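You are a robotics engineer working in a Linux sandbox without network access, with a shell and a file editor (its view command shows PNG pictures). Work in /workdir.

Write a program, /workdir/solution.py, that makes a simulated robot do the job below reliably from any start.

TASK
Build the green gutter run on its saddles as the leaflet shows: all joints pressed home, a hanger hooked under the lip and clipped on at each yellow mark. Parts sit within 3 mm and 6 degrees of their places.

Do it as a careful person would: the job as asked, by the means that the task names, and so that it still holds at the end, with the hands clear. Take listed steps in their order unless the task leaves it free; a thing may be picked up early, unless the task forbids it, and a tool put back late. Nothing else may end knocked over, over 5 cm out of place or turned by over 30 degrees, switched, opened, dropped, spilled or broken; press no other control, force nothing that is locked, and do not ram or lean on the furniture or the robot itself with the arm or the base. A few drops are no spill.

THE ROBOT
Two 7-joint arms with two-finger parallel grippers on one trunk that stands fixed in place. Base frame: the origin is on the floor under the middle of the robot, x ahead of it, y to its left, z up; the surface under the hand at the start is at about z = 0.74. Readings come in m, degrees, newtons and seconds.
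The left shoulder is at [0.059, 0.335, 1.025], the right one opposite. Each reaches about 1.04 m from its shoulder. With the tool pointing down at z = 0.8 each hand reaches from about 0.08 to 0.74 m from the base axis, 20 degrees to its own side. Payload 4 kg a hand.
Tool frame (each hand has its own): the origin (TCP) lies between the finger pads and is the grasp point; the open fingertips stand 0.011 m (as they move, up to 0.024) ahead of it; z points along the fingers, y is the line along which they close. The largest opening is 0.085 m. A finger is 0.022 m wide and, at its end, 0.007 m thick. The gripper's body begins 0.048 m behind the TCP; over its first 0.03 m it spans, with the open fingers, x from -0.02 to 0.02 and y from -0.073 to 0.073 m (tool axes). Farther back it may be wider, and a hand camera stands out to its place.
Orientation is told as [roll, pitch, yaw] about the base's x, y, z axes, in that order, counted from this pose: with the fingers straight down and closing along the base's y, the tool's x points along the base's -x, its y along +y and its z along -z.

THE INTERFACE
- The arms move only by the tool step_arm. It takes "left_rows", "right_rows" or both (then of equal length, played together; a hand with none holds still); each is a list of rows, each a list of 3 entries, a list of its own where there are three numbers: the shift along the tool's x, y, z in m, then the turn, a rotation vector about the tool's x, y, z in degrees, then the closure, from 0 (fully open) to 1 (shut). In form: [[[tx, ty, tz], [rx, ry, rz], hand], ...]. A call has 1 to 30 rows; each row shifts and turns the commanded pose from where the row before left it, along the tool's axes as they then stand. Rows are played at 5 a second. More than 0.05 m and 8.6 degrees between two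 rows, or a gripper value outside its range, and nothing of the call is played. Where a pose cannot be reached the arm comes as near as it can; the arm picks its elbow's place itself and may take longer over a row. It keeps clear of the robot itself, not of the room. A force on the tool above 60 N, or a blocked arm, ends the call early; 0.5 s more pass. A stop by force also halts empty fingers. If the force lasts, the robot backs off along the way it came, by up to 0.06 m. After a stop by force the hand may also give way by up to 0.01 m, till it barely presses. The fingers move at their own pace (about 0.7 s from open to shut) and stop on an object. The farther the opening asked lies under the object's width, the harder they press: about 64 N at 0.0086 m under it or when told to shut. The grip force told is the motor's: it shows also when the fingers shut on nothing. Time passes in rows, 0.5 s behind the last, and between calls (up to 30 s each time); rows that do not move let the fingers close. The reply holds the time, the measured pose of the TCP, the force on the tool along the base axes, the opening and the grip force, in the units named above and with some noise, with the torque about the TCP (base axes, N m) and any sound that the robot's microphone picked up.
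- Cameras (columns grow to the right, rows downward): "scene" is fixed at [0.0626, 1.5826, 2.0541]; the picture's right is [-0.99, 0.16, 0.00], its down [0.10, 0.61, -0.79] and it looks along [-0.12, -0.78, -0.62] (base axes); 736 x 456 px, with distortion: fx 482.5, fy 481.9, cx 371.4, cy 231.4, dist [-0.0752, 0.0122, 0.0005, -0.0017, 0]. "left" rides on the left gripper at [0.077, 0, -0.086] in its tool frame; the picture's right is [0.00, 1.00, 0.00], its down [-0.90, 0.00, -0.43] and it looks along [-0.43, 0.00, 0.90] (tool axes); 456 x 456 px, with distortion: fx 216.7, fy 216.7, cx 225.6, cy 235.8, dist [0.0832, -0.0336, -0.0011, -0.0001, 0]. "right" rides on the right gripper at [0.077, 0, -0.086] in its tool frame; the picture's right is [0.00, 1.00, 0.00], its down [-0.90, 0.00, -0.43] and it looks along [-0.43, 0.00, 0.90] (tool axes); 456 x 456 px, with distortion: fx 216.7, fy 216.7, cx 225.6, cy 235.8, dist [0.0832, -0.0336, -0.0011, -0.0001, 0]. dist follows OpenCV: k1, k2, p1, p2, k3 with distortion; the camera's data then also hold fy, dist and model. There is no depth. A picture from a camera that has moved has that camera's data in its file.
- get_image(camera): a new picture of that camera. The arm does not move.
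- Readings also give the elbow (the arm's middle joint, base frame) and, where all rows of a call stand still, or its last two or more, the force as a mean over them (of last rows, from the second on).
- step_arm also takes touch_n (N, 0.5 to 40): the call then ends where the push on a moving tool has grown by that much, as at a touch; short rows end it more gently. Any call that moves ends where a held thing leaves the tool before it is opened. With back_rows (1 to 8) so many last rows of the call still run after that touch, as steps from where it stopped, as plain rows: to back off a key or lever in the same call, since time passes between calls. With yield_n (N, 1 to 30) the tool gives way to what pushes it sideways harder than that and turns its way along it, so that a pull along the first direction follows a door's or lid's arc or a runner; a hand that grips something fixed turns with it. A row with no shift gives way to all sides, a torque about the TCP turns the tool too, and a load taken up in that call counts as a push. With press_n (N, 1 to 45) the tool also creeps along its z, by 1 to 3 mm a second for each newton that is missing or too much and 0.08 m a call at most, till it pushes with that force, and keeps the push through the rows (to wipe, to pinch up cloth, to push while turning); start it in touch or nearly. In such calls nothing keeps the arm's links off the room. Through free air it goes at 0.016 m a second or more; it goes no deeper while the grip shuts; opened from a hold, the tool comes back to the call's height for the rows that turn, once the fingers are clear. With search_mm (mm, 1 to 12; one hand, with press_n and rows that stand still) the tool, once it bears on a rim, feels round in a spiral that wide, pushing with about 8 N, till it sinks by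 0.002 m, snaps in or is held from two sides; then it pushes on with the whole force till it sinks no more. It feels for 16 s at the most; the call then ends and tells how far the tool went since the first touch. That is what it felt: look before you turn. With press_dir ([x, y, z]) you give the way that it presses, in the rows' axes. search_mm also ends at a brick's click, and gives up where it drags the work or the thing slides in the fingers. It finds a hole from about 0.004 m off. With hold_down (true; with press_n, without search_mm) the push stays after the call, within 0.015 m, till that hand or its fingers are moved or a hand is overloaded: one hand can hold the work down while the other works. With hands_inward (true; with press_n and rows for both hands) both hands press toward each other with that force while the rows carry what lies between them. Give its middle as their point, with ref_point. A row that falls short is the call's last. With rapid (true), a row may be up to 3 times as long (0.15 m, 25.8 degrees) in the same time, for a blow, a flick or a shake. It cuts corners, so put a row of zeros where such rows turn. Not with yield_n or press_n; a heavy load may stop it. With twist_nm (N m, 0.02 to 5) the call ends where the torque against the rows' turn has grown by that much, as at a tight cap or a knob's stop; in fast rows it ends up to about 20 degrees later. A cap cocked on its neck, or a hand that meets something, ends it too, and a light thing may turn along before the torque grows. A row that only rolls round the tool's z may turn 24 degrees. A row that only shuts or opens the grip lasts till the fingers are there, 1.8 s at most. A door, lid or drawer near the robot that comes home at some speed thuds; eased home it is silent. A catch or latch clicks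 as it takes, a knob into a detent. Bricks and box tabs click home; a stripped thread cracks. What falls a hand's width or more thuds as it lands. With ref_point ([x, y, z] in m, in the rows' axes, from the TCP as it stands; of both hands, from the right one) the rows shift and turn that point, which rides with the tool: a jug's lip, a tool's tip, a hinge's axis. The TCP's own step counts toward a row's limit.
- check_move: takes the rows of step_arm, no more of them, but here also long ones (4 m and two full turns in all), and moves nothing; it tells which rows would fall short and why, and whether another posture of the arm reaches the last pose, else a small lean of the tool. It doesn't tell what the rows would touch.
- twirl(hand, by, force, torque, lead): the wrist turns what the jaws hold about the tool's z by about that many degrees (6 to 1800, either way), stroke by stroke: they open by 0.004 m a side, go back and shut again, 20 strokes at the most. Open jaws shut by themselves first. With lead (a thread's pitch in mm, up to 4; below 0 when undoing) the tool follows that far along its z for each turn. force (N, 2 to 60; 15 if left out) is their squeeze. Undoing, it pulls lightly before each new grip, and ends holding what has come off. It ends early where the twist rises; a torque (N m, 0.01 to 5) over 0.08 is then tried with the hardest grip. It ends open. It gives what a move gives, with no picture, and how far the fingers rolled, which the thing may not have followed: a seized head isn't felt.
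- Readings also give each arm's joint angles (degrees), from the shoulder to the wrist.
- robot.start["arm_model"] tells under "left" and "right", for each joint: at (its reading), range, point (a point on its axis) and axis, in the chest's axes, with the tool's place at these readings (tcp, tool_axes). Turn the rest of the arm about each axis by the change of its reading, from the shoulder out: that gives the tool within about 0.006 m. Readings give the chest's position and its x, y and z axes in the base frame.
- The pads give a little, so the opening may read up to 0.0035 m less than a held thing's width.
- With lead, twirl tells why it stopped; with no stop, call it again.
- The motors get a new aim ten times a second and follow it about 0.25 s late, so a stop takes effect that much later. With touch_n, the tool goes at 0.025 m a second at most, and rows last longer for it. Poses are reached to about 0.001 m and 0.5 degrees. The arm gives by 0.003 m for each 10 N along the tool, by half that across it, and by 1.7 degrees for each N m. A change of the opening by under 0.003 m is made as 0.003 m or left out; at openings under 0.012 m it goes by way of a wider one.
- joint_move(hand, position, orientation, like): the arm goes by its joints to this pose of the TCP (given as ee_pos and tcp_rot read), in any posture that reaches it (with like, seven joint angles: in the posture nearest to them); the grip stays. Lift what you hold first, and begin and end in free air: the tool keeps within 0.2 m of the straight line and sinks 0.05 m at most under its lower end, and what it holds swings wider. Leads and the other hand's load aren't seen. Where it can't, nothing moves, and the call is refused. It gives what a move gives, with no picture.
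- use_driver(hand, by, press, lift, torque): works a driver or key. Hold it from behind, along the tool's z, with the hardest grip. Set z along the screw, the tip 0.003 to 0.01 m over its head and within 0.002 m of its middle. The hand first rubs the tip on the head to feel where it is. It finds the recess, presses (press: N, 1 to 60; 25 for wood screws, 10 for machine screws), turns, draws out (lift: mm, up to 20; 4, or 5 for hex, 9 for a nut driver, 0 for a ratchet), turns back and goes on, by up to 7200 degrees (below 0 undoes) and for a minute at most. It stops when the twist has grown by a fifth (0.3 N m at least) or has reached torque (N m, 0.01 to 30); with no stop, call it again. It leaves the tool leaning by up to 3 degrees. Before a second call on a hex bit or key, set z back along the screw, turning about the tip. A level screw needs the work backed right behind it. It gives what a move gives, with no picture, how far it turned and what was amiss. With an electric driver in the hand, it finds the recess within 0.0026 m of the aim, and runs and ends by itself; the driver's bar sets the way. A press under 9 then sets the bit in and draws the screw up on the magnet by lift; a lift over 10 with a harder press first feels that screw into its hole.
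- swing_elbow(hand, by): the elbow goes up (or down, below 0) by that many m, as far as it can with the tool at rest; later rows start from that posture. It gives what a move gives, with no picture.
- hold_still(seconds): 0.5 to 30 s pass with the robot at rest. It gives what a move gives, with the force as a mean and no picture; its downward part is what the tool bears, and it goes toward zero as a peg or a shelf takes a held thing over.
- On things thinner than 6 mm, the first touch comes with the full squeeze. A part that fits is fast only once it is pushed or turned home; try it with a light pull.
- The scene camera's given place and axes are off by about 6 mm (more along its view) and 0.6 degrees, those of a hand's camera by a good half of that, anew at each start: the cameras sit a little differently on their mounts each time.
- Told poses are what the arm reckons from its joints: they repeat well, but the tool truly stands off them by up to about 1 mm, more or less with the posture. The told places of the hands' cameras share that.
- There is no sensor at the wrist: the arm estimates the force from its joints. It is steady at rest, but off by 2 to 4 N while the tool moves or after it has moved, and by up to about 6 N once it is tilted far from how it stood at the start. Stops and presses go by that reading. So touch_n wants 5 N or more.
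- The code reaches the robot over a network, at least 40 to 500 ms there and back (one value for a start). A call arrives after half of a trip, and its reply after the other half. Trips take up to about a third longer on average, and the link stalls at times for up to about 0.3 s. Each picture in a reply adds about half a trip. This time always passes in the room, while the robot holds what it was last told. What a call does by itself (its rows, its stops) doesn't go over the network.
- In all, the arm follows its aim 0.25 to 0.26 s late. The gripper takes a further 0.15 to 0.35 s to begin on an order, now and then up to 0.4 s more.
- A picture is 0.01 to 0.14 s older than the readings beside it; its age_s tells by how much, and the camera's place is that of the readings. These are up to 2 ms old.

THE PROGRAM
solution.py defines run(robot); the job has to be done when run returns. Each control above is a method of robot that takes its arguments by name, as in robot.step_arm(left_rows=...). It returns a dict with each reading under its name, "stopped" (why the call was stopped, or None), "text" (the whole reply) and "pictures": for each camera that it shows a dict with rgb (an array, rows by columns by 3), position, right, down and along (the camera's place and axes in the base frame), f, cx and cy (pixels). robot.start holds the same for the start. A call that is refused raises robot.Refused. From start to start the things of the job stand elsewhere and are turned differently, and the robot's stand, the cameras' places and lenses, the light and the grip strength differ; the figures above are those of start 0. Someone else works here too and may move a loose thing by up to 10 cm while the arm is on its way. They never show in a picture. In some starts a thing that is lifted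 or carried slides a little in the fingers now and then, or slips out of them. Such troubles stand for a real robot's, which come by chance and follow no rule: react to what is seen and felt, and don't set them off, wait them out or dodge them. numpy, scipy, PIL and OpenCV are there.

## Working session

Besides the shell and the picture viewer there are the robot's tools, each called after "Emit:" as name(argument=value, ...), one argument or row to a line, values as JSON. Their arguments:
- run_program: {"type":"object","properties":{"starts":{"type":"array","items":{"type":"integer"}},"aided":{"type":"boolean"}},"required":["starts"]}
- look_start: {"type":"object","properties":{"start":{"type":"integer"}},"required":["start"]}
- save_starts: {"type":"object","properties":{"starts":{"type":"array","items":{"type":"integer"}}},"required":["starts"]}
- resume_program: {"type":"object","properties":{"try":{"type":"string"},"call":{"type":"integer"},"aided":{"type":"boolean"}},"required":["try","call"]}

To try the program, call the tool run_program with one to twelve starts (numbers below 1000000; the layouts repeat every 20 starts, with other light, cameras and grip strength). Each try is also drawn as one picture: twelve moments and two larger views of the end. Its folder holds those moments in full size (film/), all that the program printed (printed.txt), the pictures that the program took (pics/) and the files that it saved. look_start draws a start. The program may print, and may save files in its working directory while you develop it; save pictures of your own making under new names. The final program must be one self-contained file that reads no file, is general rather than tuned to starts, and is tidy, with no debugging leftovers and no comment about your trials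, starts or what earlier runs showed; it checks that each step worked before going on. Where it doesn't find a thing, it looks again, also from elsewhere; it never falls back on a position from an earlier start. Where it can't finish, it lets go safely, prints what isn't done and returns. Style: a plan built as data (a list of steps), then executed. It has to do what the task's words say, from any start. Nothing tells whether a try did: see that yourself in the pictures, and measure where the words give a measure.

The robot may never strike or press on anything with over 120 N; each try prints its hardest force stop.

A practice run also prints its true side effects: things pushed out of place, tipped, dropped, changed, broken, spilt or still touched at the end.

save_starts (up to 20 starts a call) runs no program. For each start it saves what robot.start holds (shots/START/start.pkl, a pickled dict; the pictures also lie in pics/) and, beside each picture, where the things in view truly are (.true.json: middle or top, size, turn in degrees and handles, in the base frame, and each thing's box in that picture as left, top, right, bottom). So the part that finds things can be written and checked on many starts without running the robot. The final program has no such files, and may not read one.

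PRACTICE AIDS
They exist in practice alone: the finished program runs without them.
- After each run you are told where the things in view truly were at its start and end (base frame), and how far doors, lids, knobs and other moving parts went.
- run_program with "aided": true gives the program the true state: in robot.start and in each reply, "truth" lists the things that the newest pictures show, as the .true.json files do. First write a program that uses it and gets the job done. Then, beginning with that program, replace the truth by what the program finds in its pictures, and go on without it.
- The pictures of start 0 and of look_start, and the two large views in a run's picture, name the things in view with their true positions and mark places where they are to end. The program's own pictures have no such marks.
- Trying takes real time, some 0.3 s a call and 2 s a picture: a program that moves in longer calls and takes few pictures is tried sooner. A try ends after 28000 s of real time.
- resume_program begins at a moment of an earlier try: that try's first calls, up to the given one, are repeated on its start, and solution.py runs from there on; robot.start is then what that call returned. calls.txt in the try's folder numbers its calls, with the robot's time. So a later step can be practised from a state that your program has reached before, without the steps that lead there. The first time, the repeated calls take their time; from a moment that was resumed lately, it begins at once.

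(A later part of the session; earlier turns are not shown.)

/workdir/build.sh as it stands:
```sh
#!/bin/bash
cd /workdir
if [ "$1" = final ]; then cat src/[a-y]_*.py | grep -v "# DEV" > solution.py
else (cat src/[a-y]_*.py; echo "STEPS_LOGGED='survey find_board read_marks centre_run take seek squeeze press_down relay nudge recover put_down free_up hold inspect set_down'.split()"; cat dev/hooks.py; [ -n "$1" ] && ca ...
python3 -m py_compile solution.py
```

```bash
cd /workdir && dev/st.sh 095_start344 36 | cut -c1-220 | head -60; cat dev/sum.sh dev/st.sh dev/lg.sh; cat dev/hooks.py
```

```text
FORCED [-140. 204.1 -15.]
 best 0.51  strainer [-130.9 311.1 0.9] [0. -0. -45.1] err[-2.9 -5.9 8.9] y-86.0 t83
 best 0.58  strainer [-127.4 316.7 -4.6] [167. 9.1 -114.5]  err[0.6 -0.3 3.4] y-86.0 t83
--- relay ['strainer']
#50 can_pass left True [-129.8 313.4 -5.6 3.5 -23.4 188.6] [-165.8 286.2 4.2 -51.9 -30.1 300.1]
 fit 0.55 strainer [-126.6 313.1 -7.7] [-0. 83.6 -170.3]  err[1.4 -3.9 0.3] y-86.0 t83
--- set_down ['left']
#59 [167] L[-133.6 309.8 60.3][-2.1 -24. 201.7] F[0 -1 1] w50.4 d39.9 stopped in row 7 (left hand): the held thing left the t
!!! set_down Trouble the strainer has slipped out of the hand
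!!! relay Trouble the strainer has slipped out of the hand
!!! free_up Trouble the strainer has slipped out of the hand
!!! take Trouble the strainer has slipped out of the hand
#!/bin/bash
# sum.sh RUN : the steps, troubles and searches of a run
for d in /workdir/runs/$1*; do echo "## $(basename $d)"; awk '/^#/{n=$1} /^(FORCED|!!!|--- (seek|relay|recover|put_down|free_up)|===)|^ +best/{print n, $0}' $d/log.txt | sed -E 's/\[ +/[/g; s/ +/ /g; s/ real [0-9]+//; s/n[0-9]+ \[[^]]*\]//' | grep -v "best.* cap" | cut -c1-${2:-130}; done
#!/bin/bash
# st.sh RUN_start from : searches, fits of loose parts and stops
/workdir/dev/lg.sh $1 $2 9999 250 | grep -v "fit .* run\|board" | grep "^--- \(relay\|nudge\|set_down\|recover\)\|best\|^!!!\|fit\|follow\|stopped\|can_\|FORCED" | sed -E 's/\[0\.[0-9]+(, [^]]*)?\]//; s/moved\[[^]]*\]//; s/ n[0-9]+//; s/ real [0-9]+//' | cut -c1-${3:-125}
#!/bin/bash
# lg.sh RUN_start from to : compact log by call number
f=$(ls -d /workdir/runs/$1*|head -1)/log.txt
awk -v a=$2 -v b=$3 '/^#/{n=substr($1,2)+0} n>=a&&n<=b' $f | grep -v " look " | sed -E 's/\[ +/[/g; s/ +/ /g; s/ \]/]/g; s/long gutter/run/' | cut -c1-${4:-200}


# ================= DEV HOOKS
import pickle,time,os,traceback
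np.set_printoptions(suppress=True,precision=1,linewidth=200)
_log=open('log.txt','w',buffering=1)
J=open('joints.txt','w',buffering=1)
def log(*a): print(*a,file=_log)
class D: n=0; job=None; truth=None; pic=0; G=np.zeros(3); t0=time.time(); depth=0
_NAMES={'long gutter':'long','short gutter':'short','left cap':'left-hand','right cap':'right-hand'}
def _truth(t):
    if not D.truth or t.name=='board': return ''
    c=[u for u in D.truth if _NAMES.get(t.name,t.name) in u['name']]
    if not c: return ''
    p=apply(t.T,t.shape.cloud); m=t.middle; u=min(c,key=lambda u:np.linalg.norm(np.array(u['centre'])*1000-m))
    return f"err{m-np.array(u['centre'])*1000} y{u.get('yaw')} t{u.get('tilt')}"
def _pose(t): return f"{t.name} {t.middle-D.G} {Rot.from_matrix(t.T[:3,:3]).as_euler('xyz',degrees=True)}"
_call=Rig.call
def call(self,control,**k):
    r=_call(self,control,**k); D.n+=1; l=self.now
    s=' '.join(x for x in l['text'].split('\n') if x.startswith('heard') or 'reach' in x)
    out=f"#{D.n} [{l['clock']:.0f}]"
    for a in self.arms:
        if f'{a.side}_rows' in k or k.get('hand')==a.side:
            st=stance(a.T); out+=f" {a.side[0].upper()}{st[:3]-D.G}{st[3:]} F{a.force.round().astype(int)} w{a.width:.1f} d{apart(a.T,a.aim)[0]:.1f}"
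            J.write(f"{D.n} {a.side} {a.read('joint angles')} {a.read('elbow')*1000} {a.read('wrist_force')}\n")
    log(out,(r or '')[:90],s[:70]); return r
Rig.call=call
def look(self,arm):
    r=self.robot.get_image(camera=arm.side); D.n+=1; D.truth=r.get('truth'); pic=r['pictures'][arm.side]
    v=View(pic,arm.camera,[a.hand for a in self.arms]); v.n=D.n; j=D.job
    pickle.dump(dict(pic={k:(cv2.imencode('.png',x)[1] if k=='rgb' else x) for k,x in pic.items()},side=arm.side,truth=D.truth,hands=[(a.T,a.width) for a in self.arms],error=arm.camera.error,wood=arm.camera.wood,
        things=[(t.name,t.T) for t in j.things],load=[j.things.index(a.load) if a.load in j.things else None for a in self.arms],run=[j.things.index(t) for t in j.run if t in j.things]),open(f'v{D.n:03d}.pkl','wb'))
    log(f"#{D.n} look {arm.side}"); return v
Rig.look=look
def _wrapfit(f,name):
    def g(things,*a,**k):
        D.depth+=1; before=things[0].T
        try: r=f(things,*a,**k)
        finally: D.depth-=1
        if not D.depth:
            t=things[0]; mv='' if before is None else f"moved{t.middle-apply(before,t.shape.middle)}"
            log(f"     {name} {r:.2f} n{getattr(fit0,'n',0) or getattr(globals()['fit'],'n',0)} {getattr(globals()['best_fit'],'all','') if name=='best' else ''} {_pose(t)} {mv} {_truth(t)}")
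        return r
    return g
fit0=fit; fit=_wrapfit(fit,'fit'); best_fit=_wrapfit(best_fit,'best')
_init=Bench.__init__
def init(self,robot): D.job=self; _init(self,robot)
Bench.__init__=init
def _wrapstep(cls,name):
    f=getattr(cls,name)
    def g(self,*a,**k):
        log(f"--- {name} {[getattr(x,'name',getattr(x,'side',x)) for x in a if not isinstance(x,(list,tuple,np.ndarray))]} real {time.time()-D.t0:.0f}")
        try: r=f(self,*a,**k)
        except Exception as e:
            log('!!!',name,type(e).__name__,e if isinstance(e,Trouble) else traceback.format_exc()); raise
        if name=='find_board': D.G=np.r_[np.round(self.long.T[:2,3]/10)*10,788]
        if name in('survey','read_marks'): log('marks',np.array(self.marks),'level',self.level,[a.camera.error for a in self.rig.arms])
        return r
    setattr(cls,name,g)
for _n in dir(Job):
    if _n.startswith('put_') or _n in STEPS_LOGGED: _wrapstep(Job,_n)

_follow=Likeness.follow
def follow(self,view,part,tool):
    r=_follow(self,view,part,tool); log(f"     follow {r:.2f} {Likeness.info[0]} {_pose(part)} {_truth(part)}"); return r
Likeness.follow=follow

# state for resumed runs
def _save(job,name):
    pickle.dump(dict(G=D.G,things=[t.T for t in (job.board,job.long,*job.parts)],seats=[p.seat for p in job.parts],run=[job.parts.index(p) for p in job.run[1:]],home=job.home,marks=job.marks,
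        cams=[(a.camera.error,a.camera.wood) for a in job.rig.arms],closure=[a.closure for a in job.rig.arms],aims=[a.aim for a in job.rig.arms]),open(name,'wb'))
def _load(job,name):
    d=pickle.load(open(name,'rb')); D.G=d['G']
    for t,T in zip((job.board,job.long,*job.parts),d['things']): t.T=T
    for p,s in zip(job.parts,d['seats']): p.seat=s
    job.run+=[job.parts[i] for i in d['run']]; job.home=d['home']; job.marks=d['marks']
    for a,c,cl,aim in zip(job.rig.arms,d['cams'],d['closure'],d['aims']): a.camera.error,a.camera.wood=c; a.closure=cl; a.aim=aim
_carry=Step.carry_out
def carry_out(self,job):
    if job.home is not None: _save(job,f's{D.n:03d}.pkl')
    log(f'=== {self.what} (state {D.n})'); return _carry(self,job)
Step.carry_out=carry_out
_can=Arm.can_pass
def can_pass(self,*way):
    r=_can(self,*way); D.n+=1; log(f'#{D.n} can_pass',self.side,r,stance(way[1])-np.r_[D.G,0,0,0],stance(way[-1])-np.r_[D.G,0,0,0]); return r
Arm.can_pass=can_pass
```

```bash
cd /workdir && ./build.sh final && wc solution.py && awk 'length>120{c++} length>130{d++} END{print c, d}' solution.py && awk 'length>120{print FILENAME":"FNR": "length}' src/*.py | tr '\n' ' '; python3 -m pyflakes solution.py 2>&1 | head; cat src/b_shapes.py src/c_camera.py
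```

```text
  2137  13481 107845 solution.py
50 6
src/b_shapes.py:109: 127 src/b_shapes.py:167: 125 src/b_shapes.py:171: 143 src/b_shapes.py:172: 121 src/c_camera.py:37: 121 src/d_fit.py:6: 124 src/d_fit.py:59: 127 src/d_fit.py:108: 125 src/d_fit.py:114: 125 src/d_fit.py:115: 132 src/d_fit.py:117: 125 src/d_fit.py:129: 126 src/d_fit.py:155: 126 src/d_fit.py:156: 124 src/d_fit.py:234: 122 src/d_fit.py:236: 122 src/e_search.py:9: 121 src/e_search.py:33: 124 src/e_search.py:62: 121 src/e_search.py:67: 121 src/e_search.py:74: 123 src/e_search.py:78: 121 src/e_search.py:122: 124 src/f_robot.py:59: 128 src/f_robot.py:193: 130 src/g_parts.py:42: 125 src/g_parts.py:46: 129 src/g_parts.py:73: 147 src/g_parts.py:77: 121 src/g_parts.py:89: 130 src/g_parts.py:94: 133 src/h_bench.py:113: 125 src/h_bench.py:117: 124 src/h_bench.py:129: 123 src/h_bench.py:194: 126 src/i_hands.py:58: 125 src/i_hands.py:107: 142 src/i_hands.py:111: 124 src/i_hands.py:202: 121 src/i_hands.py:225: 121 src/i_hands.py:281: 122 src/i_hands.py:288: 127 src/j_steps.py:8: 123 src/j_steps.py:61: 130 src/j_steps.py:136: 122 src/j_steps.py:190: 130 src/j_steps.py:210: 122 src/j_steps.py:269: 121 src/j_steps.py:327: 133 src/j_steps.py:343: 122 
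python3.13: No module named pyflakes

# ---------------------------------------------------------------- shapes

WOOD, GREEN, GREY, METAL, WIRE, WHITE, BLACK, YELLOW, HAND, ELSE = range(10)


def skin(rows, front, back=None):
    """The flat four-sided faces between rows of points, with the stuff seen from either side."""
    r = np.asarray(rows, float)
    faces = np.stack([r[:-1, :-1], r[:-1, 1:], r[1:, 1:], r[1:, :-1]], axis=2).reshape(-1, 4, 3)
    return faces, np.tile([front, front if back is None else back], (len(faces), 1))


def section(outline, y):
    return [(x, y, z) for x, z in outline]


def sheet(outline, y0, y1, front, back=None):
    return skin([section(outline, y0), section(outline, y1)], front, back)


def block(outline, y0, y1, stuff):
    """A solid with this outline in x and z."""
    ring = [*outline, outline[0]]
    hub = [np.mean(outline, axis=0)] * len(ring)
    return skin([section(hub, y0), section(ring, y0), section(ring, y1), section(hub, y1)], stuff)


def box(x0, x1, y0, y1, z0, z1, stuff):
    return block([(x0, z0), (x1, z0), (x1, z1), (x0, z1)], y0, y1, stuff)


def lathe(outline, stuff, sides=24):
    """A round thing with this outline in radius and z."""
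    a = np.linspace(0, 2 * np.pi, sides + 1)
    return skin([np.c_[r * np.cos(a), r * np.sin(a), np.full(sides + 1, z)] for r, z in outline], stuff)


def moved(T, piece):
    return apply(T, piece[0]), piece[1]


class Shape:
    """Faces, with points along their edges (for pictures) and all over them (for clearances)."""

    def __init__(self, *pieces, spacing=4.0, is_round=False):
        self.is_round, self.is_cage = is_round, pieces[0][1][0, 0] == WIRE
        self.faces, self.stuff = (np.concatenate(column) for column in zip(*pieces))
        self.normals = unit(np.cross(self.faces[:, 2] - self.faces[:, 0], self.faces[:, 3] - self.faces[:, 1]))
        edges, cloud, owner = {}, [], []
        for k, face in enumerate(self.faces):
            for side in range(4):
                ends = np.round(face[[side, (side + 1) % 4]], 2) + 0.0
                edges.setdefault(frozenset(map(tuple, ends)), []).append((k, side))
            sides = np.linalg.norm(face - np.roll(face, -1, axis=0), axis=1)
            u, v = (g.reshape(-1, 1) for g in np.meshgrid(
                *(np.linspace(0, 1, int(max(sides[i], sides[i + 2]) / spacing) + 2) for i in (0, 1))))
            cloud.append((face[0] * (1 - u) + face[1] * u) * (1 - v) + (face[3] * (1 - u) + face[2] * u) * v)
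            owner += [k] * len(u)
        cloud = np.concatenate(cloud)
        _, kept = np.unique(np.round(cloud / (0.6 * spacing)), axis=0, return_index=True)
        self.cloud, self.cloud_face = cloud[kept], np.array(owner)[kept]
        marks = []
        for ends, users in edges.items():
            (k, side), (other, _) = users[0], users[-1]
            flush = len(users) > 1 and abs(self.normals[k] @ self.normals[other]) > 0.9999
            if len(ends) == 2 and not (flush and set(self.stuff[k]) == set(self.stuff[other])):
                n = int(np.ceil(np.linalg.norm(np.subtract(*ends)) / spacing))
                marks += [(k, side, (i + 0.5) / n) for i in range(n)]
        k, side, share = np.array(marks).T
        a, b = (self.faces[k.astype(int), (side.astype(int) + i) % 4] for i in (0, 1))
        self.edge, self.tangent = a + share[:, None] * (b - a), unit(b - a)
        self.middle = (self.cloud.min(axis=0) + self.cloud.max(axis=0)) / 2

    def gap(self, A, B):
        """How far the shape's farthest point moves from one pose to the other. A round shape's spin doesn't count."""
        points = self.cloud[::7] * (0, 0, 1) if self.is_round else self.cloud[::7]
        return np.linalg.norm(apply(A, points) - apply(B, points), axis=1).max()


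GUTTER = [(64.5, 89.5), (62.5, 83), (62.5, 0.5), (-19, 0), (-20, 12), (-30.5, 16.5), (-35.5, 23.5), (-40.5, 35),
          (-45.5, 51), (-49.5, 60), (-55, 65.5), (-61.5, 68.5), (-63, 80.5), (-54, 87), (-53, 80.5)]
SLEEVE = [(66, 89.5), (66, -3.5), (-23, -3.5), (-23, 10), (-35, 15), (-52, 60), (-65.5, 65.5), (-65, 87.5)]
FLARE = [(67.2, 90), (67.2, -4.2), (-24.3, -4.2), (-24.3, 9), (-36, 14.7), (-54, 59), (-67, 65), (-67, 89.8)]
STRAP = [(-57.2, 22.1), (-62.3, 15.4), (-58.3, 5.4), (0.9, -0.6), (13.4, 27.9), (24.8, 26.3), (39, 21.7), (45.7, 1.9),
         (52.9, 1.3), (58.1, 4.3), (58.9, 29.6), (62.7, 29.9), (61.7, 19), (63.7, 15.2)]
TUBE = [(21, 0), (22.8, 0), (23.9, 31), (29.3, 31), (29.3, 33), (22.5, 33), (21, 0)]
CAGE = [(0, 0), (18.1, 0.5), (20.1, 18), (26.5, 22.6), (27.3, 55.7), (7.3, 75.5), (0, 75.5)]
RINGS = [(26.3, 56), (20, 19.5), (26.8, 39), (18, 0.5)]  # the cage's, by radius and height, the plainest first
LONG, SHORT, JOINER = 160.2, 95.0, 30.1  # half their lengths
HOLE, HOLE_RADIUS = (21.7, 20.0), 24.5
BOARD_X, BOARD_Y, BOARD_TOP = (-249.5, 108.5), (-549.7, 349.3), -36.0  # in the long gutter's frame


def gutter_shape(half, hole=None):
    pieces = [sheet(GUTTER[:3], -half, half, GREEN, GREY), sheet(GUTTER[3:], -half, half, GREEN, GREY)]
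    if hole is None:
        return Shape(*pieces, sheet(GUTTER[2:4], -half, half, GREEN, GREY))
    (back, _), (front, _) = GUTTER[2:4]
    a = np.linspace(0, np.pi, 17)
    xs, ys = hole[0] + HOLE_RADIUS * np.cos(a), HOLE_RADIUS * np.sin(a)
    line = [(x, 0) for x in (back, *xs, front)]
    rims = [[(x, hole[1] + sign * y, 0) for (x, _), y in zip(line, (0, *ys, 0))] for sign in (-1, 1)]
    return Shape(*pieces, skin([section(line, -half), rims[0]], GREEN, GREY),
                 skin([rims[1], section(line, half)], GREEN, GREY))


def joiner_shape():
    return Shape(skin([section(FLARE, -JOINER), section(SLEEVE, -25.3), section(SLEEVE, 25.3), section(FLARE, JOINER)], GREEN))


def cap_shape(inward):
    """Its plate lies at y = 0."""
    ring = [*SLEEVE, SLEEVE[0]]
    return Shape(skin([section([(0, 70)] * len(ring), 0), section(ring, 0)], GREEN),
                 skin([section(SLEEVE, 0), section(SLEEVE, 9.7 * inward), section(FLARE, 14 * inward)], GREEN))


def hanger_shape():
    bolt = lathe([(0, -2.75), (3.4, -2.75), (3.4, 2.75), (1.9, 2.75), (1.9, 85), (0, 85)], BLACK, 8)
    return Shape(sheet(STRAP, -11.2, 11.2, METAL), moved(at(-28.7, 0, 35.7) @ turn("y", 107.4), bolt), spacing=3)


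def outlet_shape():
    return Shape(lathe(TUBE, WHITE), is_round=True)


def strainer_shape():
    return Shape(lathe(CAGE, WIRE), is_round=True)


def cage_wires():
    """Both ends of short pieces of the strainer's wires, and which of them belong to its rings."""
    radii, heights = np.transpose(CAGE[1:-1])

    def point(angle, radius, z):
        return radius * np.cos(angle), radius * np.sin(angle), z

    rings = [[point(a + step / r, r, z) for step in (0, 1)] for r, z in RINGS for a in np.arange(32) * np.pi / 16]
    bars = [[point(a + z, np.interp(z + step, heights, radii), z + step) for step in (0, 1)]
            for z in range(4, 72, 6) for a in np.arange(12) * np.pi / 6]
    return np.swapaxes(rings + bars, 0, 1), np.arange(len(rings + bars)) < len(rings)


def board_shape():
    """The board with its saddles and the caps' slots, in the frame of a long gutter that lies in its place."""
    pieces = [box(*BOARD_X, *BOARD_Y, BOARD_TOP - 12, BOARD_TOP, WOOD)]
    for y in (105, -105, -253, -317):
        pieces += [box(-33, 77, y - 15, y + 15, BOARD_TOP, 0, WOOD), box(-33, -23.5, y - 15, y + 15, 0, 9, WOOD),
                   box(67.5, 77, y - 15, y + 15, 0, 9, WOOD)]
    for y in (280.5, 255.5, -452.5, -477.5):
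        pieces.append(box(-27, 73, y - 4, y + 4, BOARD_TOP, -20, WOOD))
    return Shape(*pieces)


def fingertip(width):
    """How far the fingertips stand ahead of the TCP."""
    return np.sqrt(57 ** 2 - (width / 2 - 5.1) ** 2) - 32.3


@cache
def hand_shape(width):
    """The gripper at this opening, in its tool frame. Outlines are given in y and the distance behind the TCP."""
    y, h = width / 2, -fingertip(width)
    elbow = vec(56, 56) + vec(17, 19) * width / 85
    links = [([(y, h), (y + 7, h), (y + 12, h + 38), (y, h + 38)], 11),
             ([(y + 1, h + 38), (y + 13, h + 37), (y + 31, h + 48), elbow, elbow + (-4, 12), (30, 92), (y + 4, h + 50)], 14),
             ([(y + 2, h + 44), (y + 12, h + 42), (y + 15, h + 50), (19, 80), (7, 78)], 19.5)]
    pieces = [moved(turn("z", side) @ turn("x", 180), block(outline, -half, half, HAND))
              for outline, half in links for side in (90, -90)]
    return Shape(*pieces, box(-12, 12, -22, 22, -60, -48, HAND), box(-20, 20, -33, 33, -80, -56, HAND), box(-30, 30, -37, 37, -100, -78, HAND),
                 lathe([(0, -98), (39, -98), (45, -160), (48, -310)], HAND, 12), box(-55, -30, -16, 16, -120, -82, HAND),
                 box(35, 100, -22, 22, -120, -92, HAND), spacing=5)


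# ---------------------------------------------------------------- pictures

TONES = np.array([[1 / 3, 1, -0.5], [1 / 3, 0, 1], [1 / 3, -1, -0.5]], np.float32)  # light, warm, green


def sample(image, uv):
    """The image's values at these pixel positions."""
    flat = uv.reshape(-1, 2).astype(np.float32)
    grid = np.resize(flat, (len(flat) // 1000 + 1, 1000, 2))
    values = cv2.remap(image, grid, None, cv2.INTER_LINEAR, borderMode=cv2.BORDER_REPLICATE)
    return values.reshape(-1, *image.shape[2:])[:len(flat)].reshape(uv.shape[:-1] + image.shape[2:])


class Camera:
    """What has been learnt of a hand's camera: its error on the mount, and how it shows the board's wood."""

    def __init__(self):
        self.error = np.zeros(6)
        self.wood = None


class View:
    """One picture, with the things that were close to the lens when it was taken."""

    def __init__(self, picture, camera, near=()):
        self.camera, self.near = camera, list(near)
        self.rgb = np.asarray(picture["rgb"], np.float32)
        axes = Rot.from_matrix(np.column_stack([picture[name] for name in ("right", "down", "along")]))
        self.told = pose(1000 * np.array(picture["position"]), axes.as_matrix())
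        self.lens = np.array([[picture["f"], 0, picture["cx"]],
                              [0, picture.get("fy", picture["f"]), picture["cy"]], [0, 0, 1]], float)
        self.dist = np.array(picture.get("dist", np.zeros(5)), float)
        self.raw_tones = np.log(cv2.GaussianBlur(self.rgb, (0, 0), 0.6) + 6) @ TONES
        self.blue = np.log(cv2.GaussianBlur(self.rgb[..., 2], (0, 0), 0.6) + 6)  # wood is dark in it, wire light
        lines = cv2.morphologyEx(self.blue, cv2.MORPH_TOPHAT, np.ones((5, 5)))
        self.mesh = cv2.medianBlur(cv2.GaussianBlur(lines, (0, 0), 1.5), 5)  # how full of thin light lines each place is
        if camera.wood is None:
            camera.wood = self.wood_tone()

    @property
    def T(self):
        return self.told @ screw(self.camera.error)

    @property
    def tones(self):
        return self.raw_tones - self.camera.wood.astype(np.float32)

    def wood_tone(self):
        """How the board's wood looks: the common tone nearest to what the tone of the black fingers foretells."""
        uv = np.stack(np.meshgrid(*(np.arange(0.0, size, 8) for size in self.rgb.shape[1::-1])), -1).reshape(-1, 2)
        fingers = cast(self.T[:3, 3], 100 * self.rays(uv), self.near)[0] == HAND
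        tone = np.median(sample(self.raw_tones, uv[fingers]), axis=0) + (1.17, 0.51, 0.08)
        tones = self.raw_tones[self.raw_tones[..., 0] > tone[0] - 0.7]
        for reach in (0.15, 0.1, 0.1):
            like = tones[np.hypot(tones[:, 1] - tone[1], 3 * (tones[:, 2] - tone[2])) < reach]
            tone = np.median(like, axis=0) if len(like) > 500 else tone
        return tone

    def pixels(self, points):
        seen = apply(inv(self.T), points)
        x, y = np.moveaxis(seen[..., :2] / np.maximum(seen[..., 2:], 1e-3), -1, 0)
        k1, k2, p1, p2, k3 = self.dist
        r2 = np.minimum(x * x + y * y, 2.6)
        gain = 1 + r2 * (k1 + r2 * (k2 + r2 * k3))
        u = x * gain + 2 * p1 * x * y + p2 * (r2 + 2 * x * x)
        v = y * gain + 2 * p2 * x * y + p1 * (r2 + 2 * y * y)
        return np.stack([u, v], -1) * self.lens.diagonal()[:2] + self.lens[:2, 2]

    def rays(self, uv):
        flat = cv2.undistortPointsIter(uv.reshape(-1, 1, 2).astype(float), self.lens, self.dist,
                                       None, None, (3, 20, 1e-6)).reshape(-1, 2)
        return np.c_[flat, np.ones(len(flat))] @ self.T[:3, :3].T

    def on_level(self, uv, z):
        eye, rays = self.T[:3, 3], self.rays(uv)
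        return eye + rays * (z - eye[2]) / rays[:, 2:]

    def shows(self, uv, margin=0):
        return np.all((uv >= margin) & (uv <= vec(*self.rgb.shape[1::-1]) - 1 - margin), axis=-1)


def grain_map(view, grid):
    """The wood's grain as seen on a level grid of points, and where it is seen well."""
    uv = view.pixels(grid)
    tones = sample(view.tones, uv)
    smooth = cv2.GaussianBlur(tones, (0, 0), 1.2)
    steep = unit(view.T[:3, 3] - grid)[..., 2] > 0.6
    wood = view.shows(uv, 2) & steep & (np.hypot(smooth[..., 1], 2 * smooth[..., 2]) < 0.2) & (smooth[..., 0] > -0.7)
    return smooth[..., 0] - cv2.GaussianBlur(tones[..., 0], (0, 0), 3.5), wood.astype(np.uint8)


def best_shift(patch, area):
    """Where the patch lies in the area, from its middle, and a weight that tells in which directions that is sure."""
    fit = cv2.matchTemplate(area, patch, cv2.TM_CCOEFF_NORMED).astype(float)
    i, j = np.unravel_index(fit.argmax(), fit.shape)
    if fit[i, j] < 0.7 or min(i, j) == 0 or max(i, j) == len(fit) - 1:
        return None
    q = fit[i - 1:i + 2, j - 1:j + 2]
    mixed = (q[2, 2] + q[0, 0] - q[2, 0] - q[0, 2]) / 4
    bend = -np.array([[q[2, 1] + q[0, 1] - 2 * q[1, 1], mixed], [mixed, q[1, 2] + q[1, 0] - 2 * q[1, 1]]])
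    if np.linalg.eigvalsh(bend)[0] < 1e-3:
        return None
    slope = vec(q[2, 1] - q[0, 1], q[1, 2] - q[1, 0]) / 2
    return vec(i, j) - len(fit) // 2 + np.linalg.solve(bend, slope), np.linalg.cholesky(bend / np.trace(bend)).T


def calibrate(camera, views, grid, level):
    """Finds the camera's error on its mount by making the board's grain agree between views.

    Returns the height of the board's top."""
    half = 12
    for reach in (9, 3, 2):
        grid[..., 2] = level
        maps, wide = [grain_map(view, grid) for view in views], half + reach
        clear = [cv2.erode(wood, np.ones((2 * half + 9,) * 2), borderValue=0) for _, wood in maps]
        pairs = []
        for a in range(len(views)):
            for b in range(a):
                for i, j in 10 * np.argwhere((clear[a] & clear[b])[wide:-wide:10, wide:-wide:10]) + wide:
                    found = best_shift(maps[a][0][i - half:i + half + 1, j - half:j + half + 1],
                                       maps[b][0][i - wide:i + wide + 1, j - wide:j + wide + 1])
                    if found:
                        moved = grid[i, j] + found[0] @ (grid[[1, 0], [0, 1]] - grid[0, 0])
                        pairs.append(((a, b), (views[a].pixels(grid[i, j]), views[b].pixels(moved)), found[1]))
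        if len(pairs) < 40:
            raise Trouble("the board's grain is not seen well enough to calibrate a camera")
        owner, uv, weight = (np.array(column) for column in zip(*pairs))
        axes = unit(grid[[1, 0], [0, 1]] - grid[0, 0])

        def misfit(x):
            camera.error, places = x[:6], np.zeros((len(pairs), 2, 3))
            for k in np.unique(owner):
                places[owner == k] = views[k].on_level(uv[owner == k], x[6])
            gaps = (places[:, 0] - places[:, 1]) @ axes.T
            return np.r_[np.einsum("nij,nj->ni", weight, gaps).ravel(), x[:3] * 0.03, x[3:6] * 15]

        x = least_squares(misfit, np.r_[camera.error, level], loss="cauchy", f_scale=reach / 8, x_scale="jac").x
        camera.error, level = x[:6], x[6]
    return level
```

```bash
cd /workdir && awk 'length>120{print FILENAME":"FNR":"$0}' src/*.py | sed 's#src/##'; cat dev/ed.py; which black yapf autopep8 ruff flake8
```

```text
b_shapes.py:109:    return Shape(skin([section(FLARE, -JOINER), section(SLEEVE, -25.3), section(SLEEVE, 25.3), section(FLARE, JOINER)], GREEN))
b_shapes.py:167:             ([(y + 1, h + 38), (y + 13, h + 37), (y + 31, h + 48), elbow, elbow + (-4, 12), (30, 92), (y + 4, h + 50)], 14),
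b_shapes.py:171:    return Shape(*pieces, box(-12, 12, -22, 22, -60, -48, HAND), box(-20, 20, -33, 33, -80, -56, HAND), box(-30, 30, -37, 37, -100, -78, HAND),
b_shapes.py:172:                 lathe([(0, -98), (39, -98), (45, -160), (48, -310)], HAND, 12), box(-55, -30, -16, 16, -120, -82, HAND),
c_camera.py:37:        self.mesh = cv2.medianBlur(cv2.GaussianBlur(lines, (0, 0), 1.5), 5)  # how full of thin light lines each place is
d_fit.py:6:                 (0.2, -0.42, -0.06), (-1.1, -0.42, -0.06), (0, -0.15, 0.08), (-1.15, -0.46, -0.07), (-0.15, -0.43, -0.06)])
d_fit.py:59:        stuff, depth, owner = (np.reshape(a, (2, -1)) for a in cast(eye, np.r_[rays - 0.1 * aside, rays + 0.1 * aside], scene))
d_fit.py:108:        self.trust = np.clip(np.percentile(mesh, 30) / 0.012 - 0.8, 0, 1) if len(mesh) else 0.0  # rings count only on a mesh
d_fit.py:114:        level = sum(sample(self.view.blue, across + by * self.normals[:, None, ::-1] * (1, -1)) for by in (-1.5, 0, 1.5)) / 3
d_fit.py:115:        ridge = level[:, 10:-10] - 0.7 * np.maximum(level[:, 20:], level[:, :-20]) - 0.3 * np.minimum(level[:, 20:], level[:, :-20])
d_fit.py:117:        return uv + steps[10 + best, None] * self.normals, self.trust * (ridge[np.arange(len(best)), best] / 0.12).clip(0, 1)
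d_fit.py:129:        outlines = [(Rings if thing.shape.is_cage else Outline)(view, thing, [other for other in scene if other is not thing])
d_fit.py:155:    shares = eigh(across.T * agree @ across + 0.5 * np.eye(3), across.T @ across + (2 + doubt) * np.eye(3), eigvals_only=True)
d_fit.py:156:    return float(shares[:2].mean() ** (0.65 if things[0].shape.is_cage else 1))  # much of a ring is always lost in the mesh
d_fit.py:234:        best = refined(max((vec(slide, 0, 0) for slide in np.arange(-2, 22, 0.5)), key=lambda x: match(x) - 0.006 * x[0]))
d_fit.py:236:            starts = sorted((vec(-3, -12, -24) + vec(1.5, 1.5, 4) * index for index in np.ndindex(19, 17, 13)), key=match)
e_search.py:9:    """Lets each of many poses take the best of some random steps of about this reach. Returns them with their scores."""
e_search.py:33:        grain = -cv2.GaussianBlur(edge_field(view), (0, 0), 1.3)  # the bars are too fine to be told apart, unlike the rings
e_search.py:62:        cells = np.stack(np.meshgrid(*(np.arange(a, b, cell, np.float32) for a, b in zip(low, high)), indexing="ij"), -1)
e_search.py:67:            odds = (1 + np.sum(((view.tones[:, :, None] - TONE) / SPREAD) ** 2, axis=-1) / 5) ** -4 / SPREAD.prod(axis=1)
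e_search.py:74:                seen = view.shows(uv) & (np.linalg.norm(slab - eye, axis=-1) < 6 + sample(100 * depth.clip(0, 20), uv / 3))
e_search.py:78:        field = [level - 0.8 * cv2.GaussianBlur(level, (0, 0), 15 / cell) for level in np.ascontiguousarray(mean ** 1.5)]
e_search.py:122:        starts = [[guess] * len(things) for guess in (*hunches, *self.guesses(things[0].shape, level)) if guess is not None]
f_robot.py:59:        return pose(1000 * self.read("ee_pos"), Rot.from_euler("xyz", self.read("tcp_rot"), degrees=True).as_matrix()) @ down(0)
f_robot.py:193:            rows = {f"{arm.side}_rows": [arm.row_to(track[min(k, len(track) - 1)]) for k in range(first, min(first + 30, length))]
g_parts.py:42:    """Grips from all round each spot, which is given as its place, the axis along which the fingers close, and its width."""
g_parts.py:46:            for ahead in (2, 10, 17, 23, 28) for place, axis, width in spots for angle in range(0, 360, 15) for side in (0, 180)]
g_parts.py:73:                  pinches(((66, 0, 70), "x", 2), *(((66, y, 45), "x", 2) for y in (-14, 14, -20, 20)), *(((22, y, -3), "z", 2) for y in (-14, 14)),
g_parts.py:77:                 pinches(*(((62.5, y, 70), "x", 2) for y in (0, -60, 60)), *(((62.5, y, 45), "x", 2) for y in (-78, 78)),
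g_parts.py:89:                  pinches(((0, 0, 30), "y", 57), ((0, 0, 12), "y", 46), ((0, 12, 16.5), "z", 33)), [(upright, 30), (on_back, 30)])
g_parts.py:94:                 pinches(*(((66, -9 * out, z), "x", 2) for z in (45, 70)), ((15, -out, 70), "y", 2), ((-66, -7 * out, 75), "z", 26)),
h_bench.py:113:        """A tool pose, as near as can be to this lean, from which the camera has a spot in the middle of its clear field."""
h_bench.py:117:            T = from_stance(np.r_[spot, vec(x, y, 0) + lean_and_yaw]) @ at(*(-EYE - (distance + far) * vec(-0.15, 0, 0.99)))
h_bench.py:129:            if Search(views, [], vec(250, -550, 780), vec(900, 650, 890), 5).find([self.long, self.board], 788) > GLIMPSED:
h_bench.py:194:        """Looks along the whole run, and finds it and the board anew: the run may have slid, rolled or been knocked aside."""
i_hands.py:58:            self.travel(arm, self.viewpoint(arm, part.middle, attitude, 190) if attitude else self.above(part.T @ grip.tool))
i_hands.py:107:            shifts = [far * (np.cos(a) * x + np.sin(a) * y) for far in (0, 8, 20, 36, 45, 80) for a in np.arange(8 if far else 1) * np.pi / 4]
i_hands.py:111:        """Notes how a part that has just been gripped looks in the hand: before it can slide, unless it is hidden there."""
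i_hands.py:202:        """The ways to hold a part so that it falls into one of its rests when let go, each as a cost and an orientation.
i_hands.py:225:                    and (orientation is None or not room.touches(points + (0, 0, 13), 12)) and self.fits(room, T, grip)):
i_hands.py:281:        """Moves a part that lies in the gutter toward the middle between two hangers. Returns False if it lies elsewhere.
i_hands.py:288:        goal, room, arm = np.mean(self.marks[gap:gap + 2]), np.diff(self.marks)[gap] / 2 - 32, self.left if gap else self.right
j_steps.py:8:HOOKING = [(-30, 110, 30), (-36, 64, 30), (-47, 63.5, 30), (-52, 65, 30), (-56.5, 67, 22), (-59, 67.5, 15), (-58, 67.5, 8),
j_steps.py:61:                if self.rig.go({arm: [T] for arm, T in goals.items()}, speed=100 if last else 15, pause=2, may_stop=True) or last:
j_steps.py:136:            if sum(hand.sign * (hand.T[1, 3] - hand.aim[1, 3]) for hand in self.rig.arms) < 7:  # else both are held apart
j_steps.py:190:        arm = self.take([part for part in hangers if part.last_seen is not None][:1] or hangers, self.rig.arms, [way[0], way[-1]])
j_steps.py:210:        """Presses a hooked hanger's clip down over the back wall with the shut fingertips, which also feel its height."""
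j_steps.py:269:        """Takes a cap to the run's end so low that, should it slip, it stands on the board before it leaves the pads."""
j_steps.py:327:        self.rig.go({arm: [start @ screw(share * six) @ inv(start) @ arm.aim for share in shares] for arm in self.rig.arms}, pause=0)
j_steps.py:343:                for T in at(z=max(8, 16 + home[2, 3] - self.long.T[2, 3])) @ self.long.T, at(z=14) @ home, at(z=3) @ home:
def sub(f,a,b,n=1):
    f='/workdir/'+f; s=open(f).read(); assert s.count(a)>=1,(f,a); assert n==0 or s.count(a)==1,('many',f,a); open(f,'w').write(s.replace(a,b))
def between(f,a,z,b):
    "replace from a up to (not including) z"
    f='/workdir/'+f; s=open(f).read(); i=s.index(a); j=s.index(z,i+1) if z else len(s); open(f,'w').write(s[:i]+b+s[j:])which: no black in (/usr/local/sbin:/usr/local/bin:/usr/sbin:/usr/bin:/sbin:/bin)
which: no yapf in (/usr/local/sbin:/usr/local/bin:/usr/sbin:/usr/bin:/sbin:/bin)
which: no autopep8 in (/usr/local/sbin:/usr/local/bin:/usr/sbin:/usr/bin:/sbin:/bin)
which: no ruff in (/usr/local/sbin:/usr/local/bin:/usr/sbin:/usr/bin:/sbin:/bin)
which: no flake8 in (/usr/local/sbin:/usr/local/bin:/usr/sbin:/usr/bin:/sbin:/bin)
```

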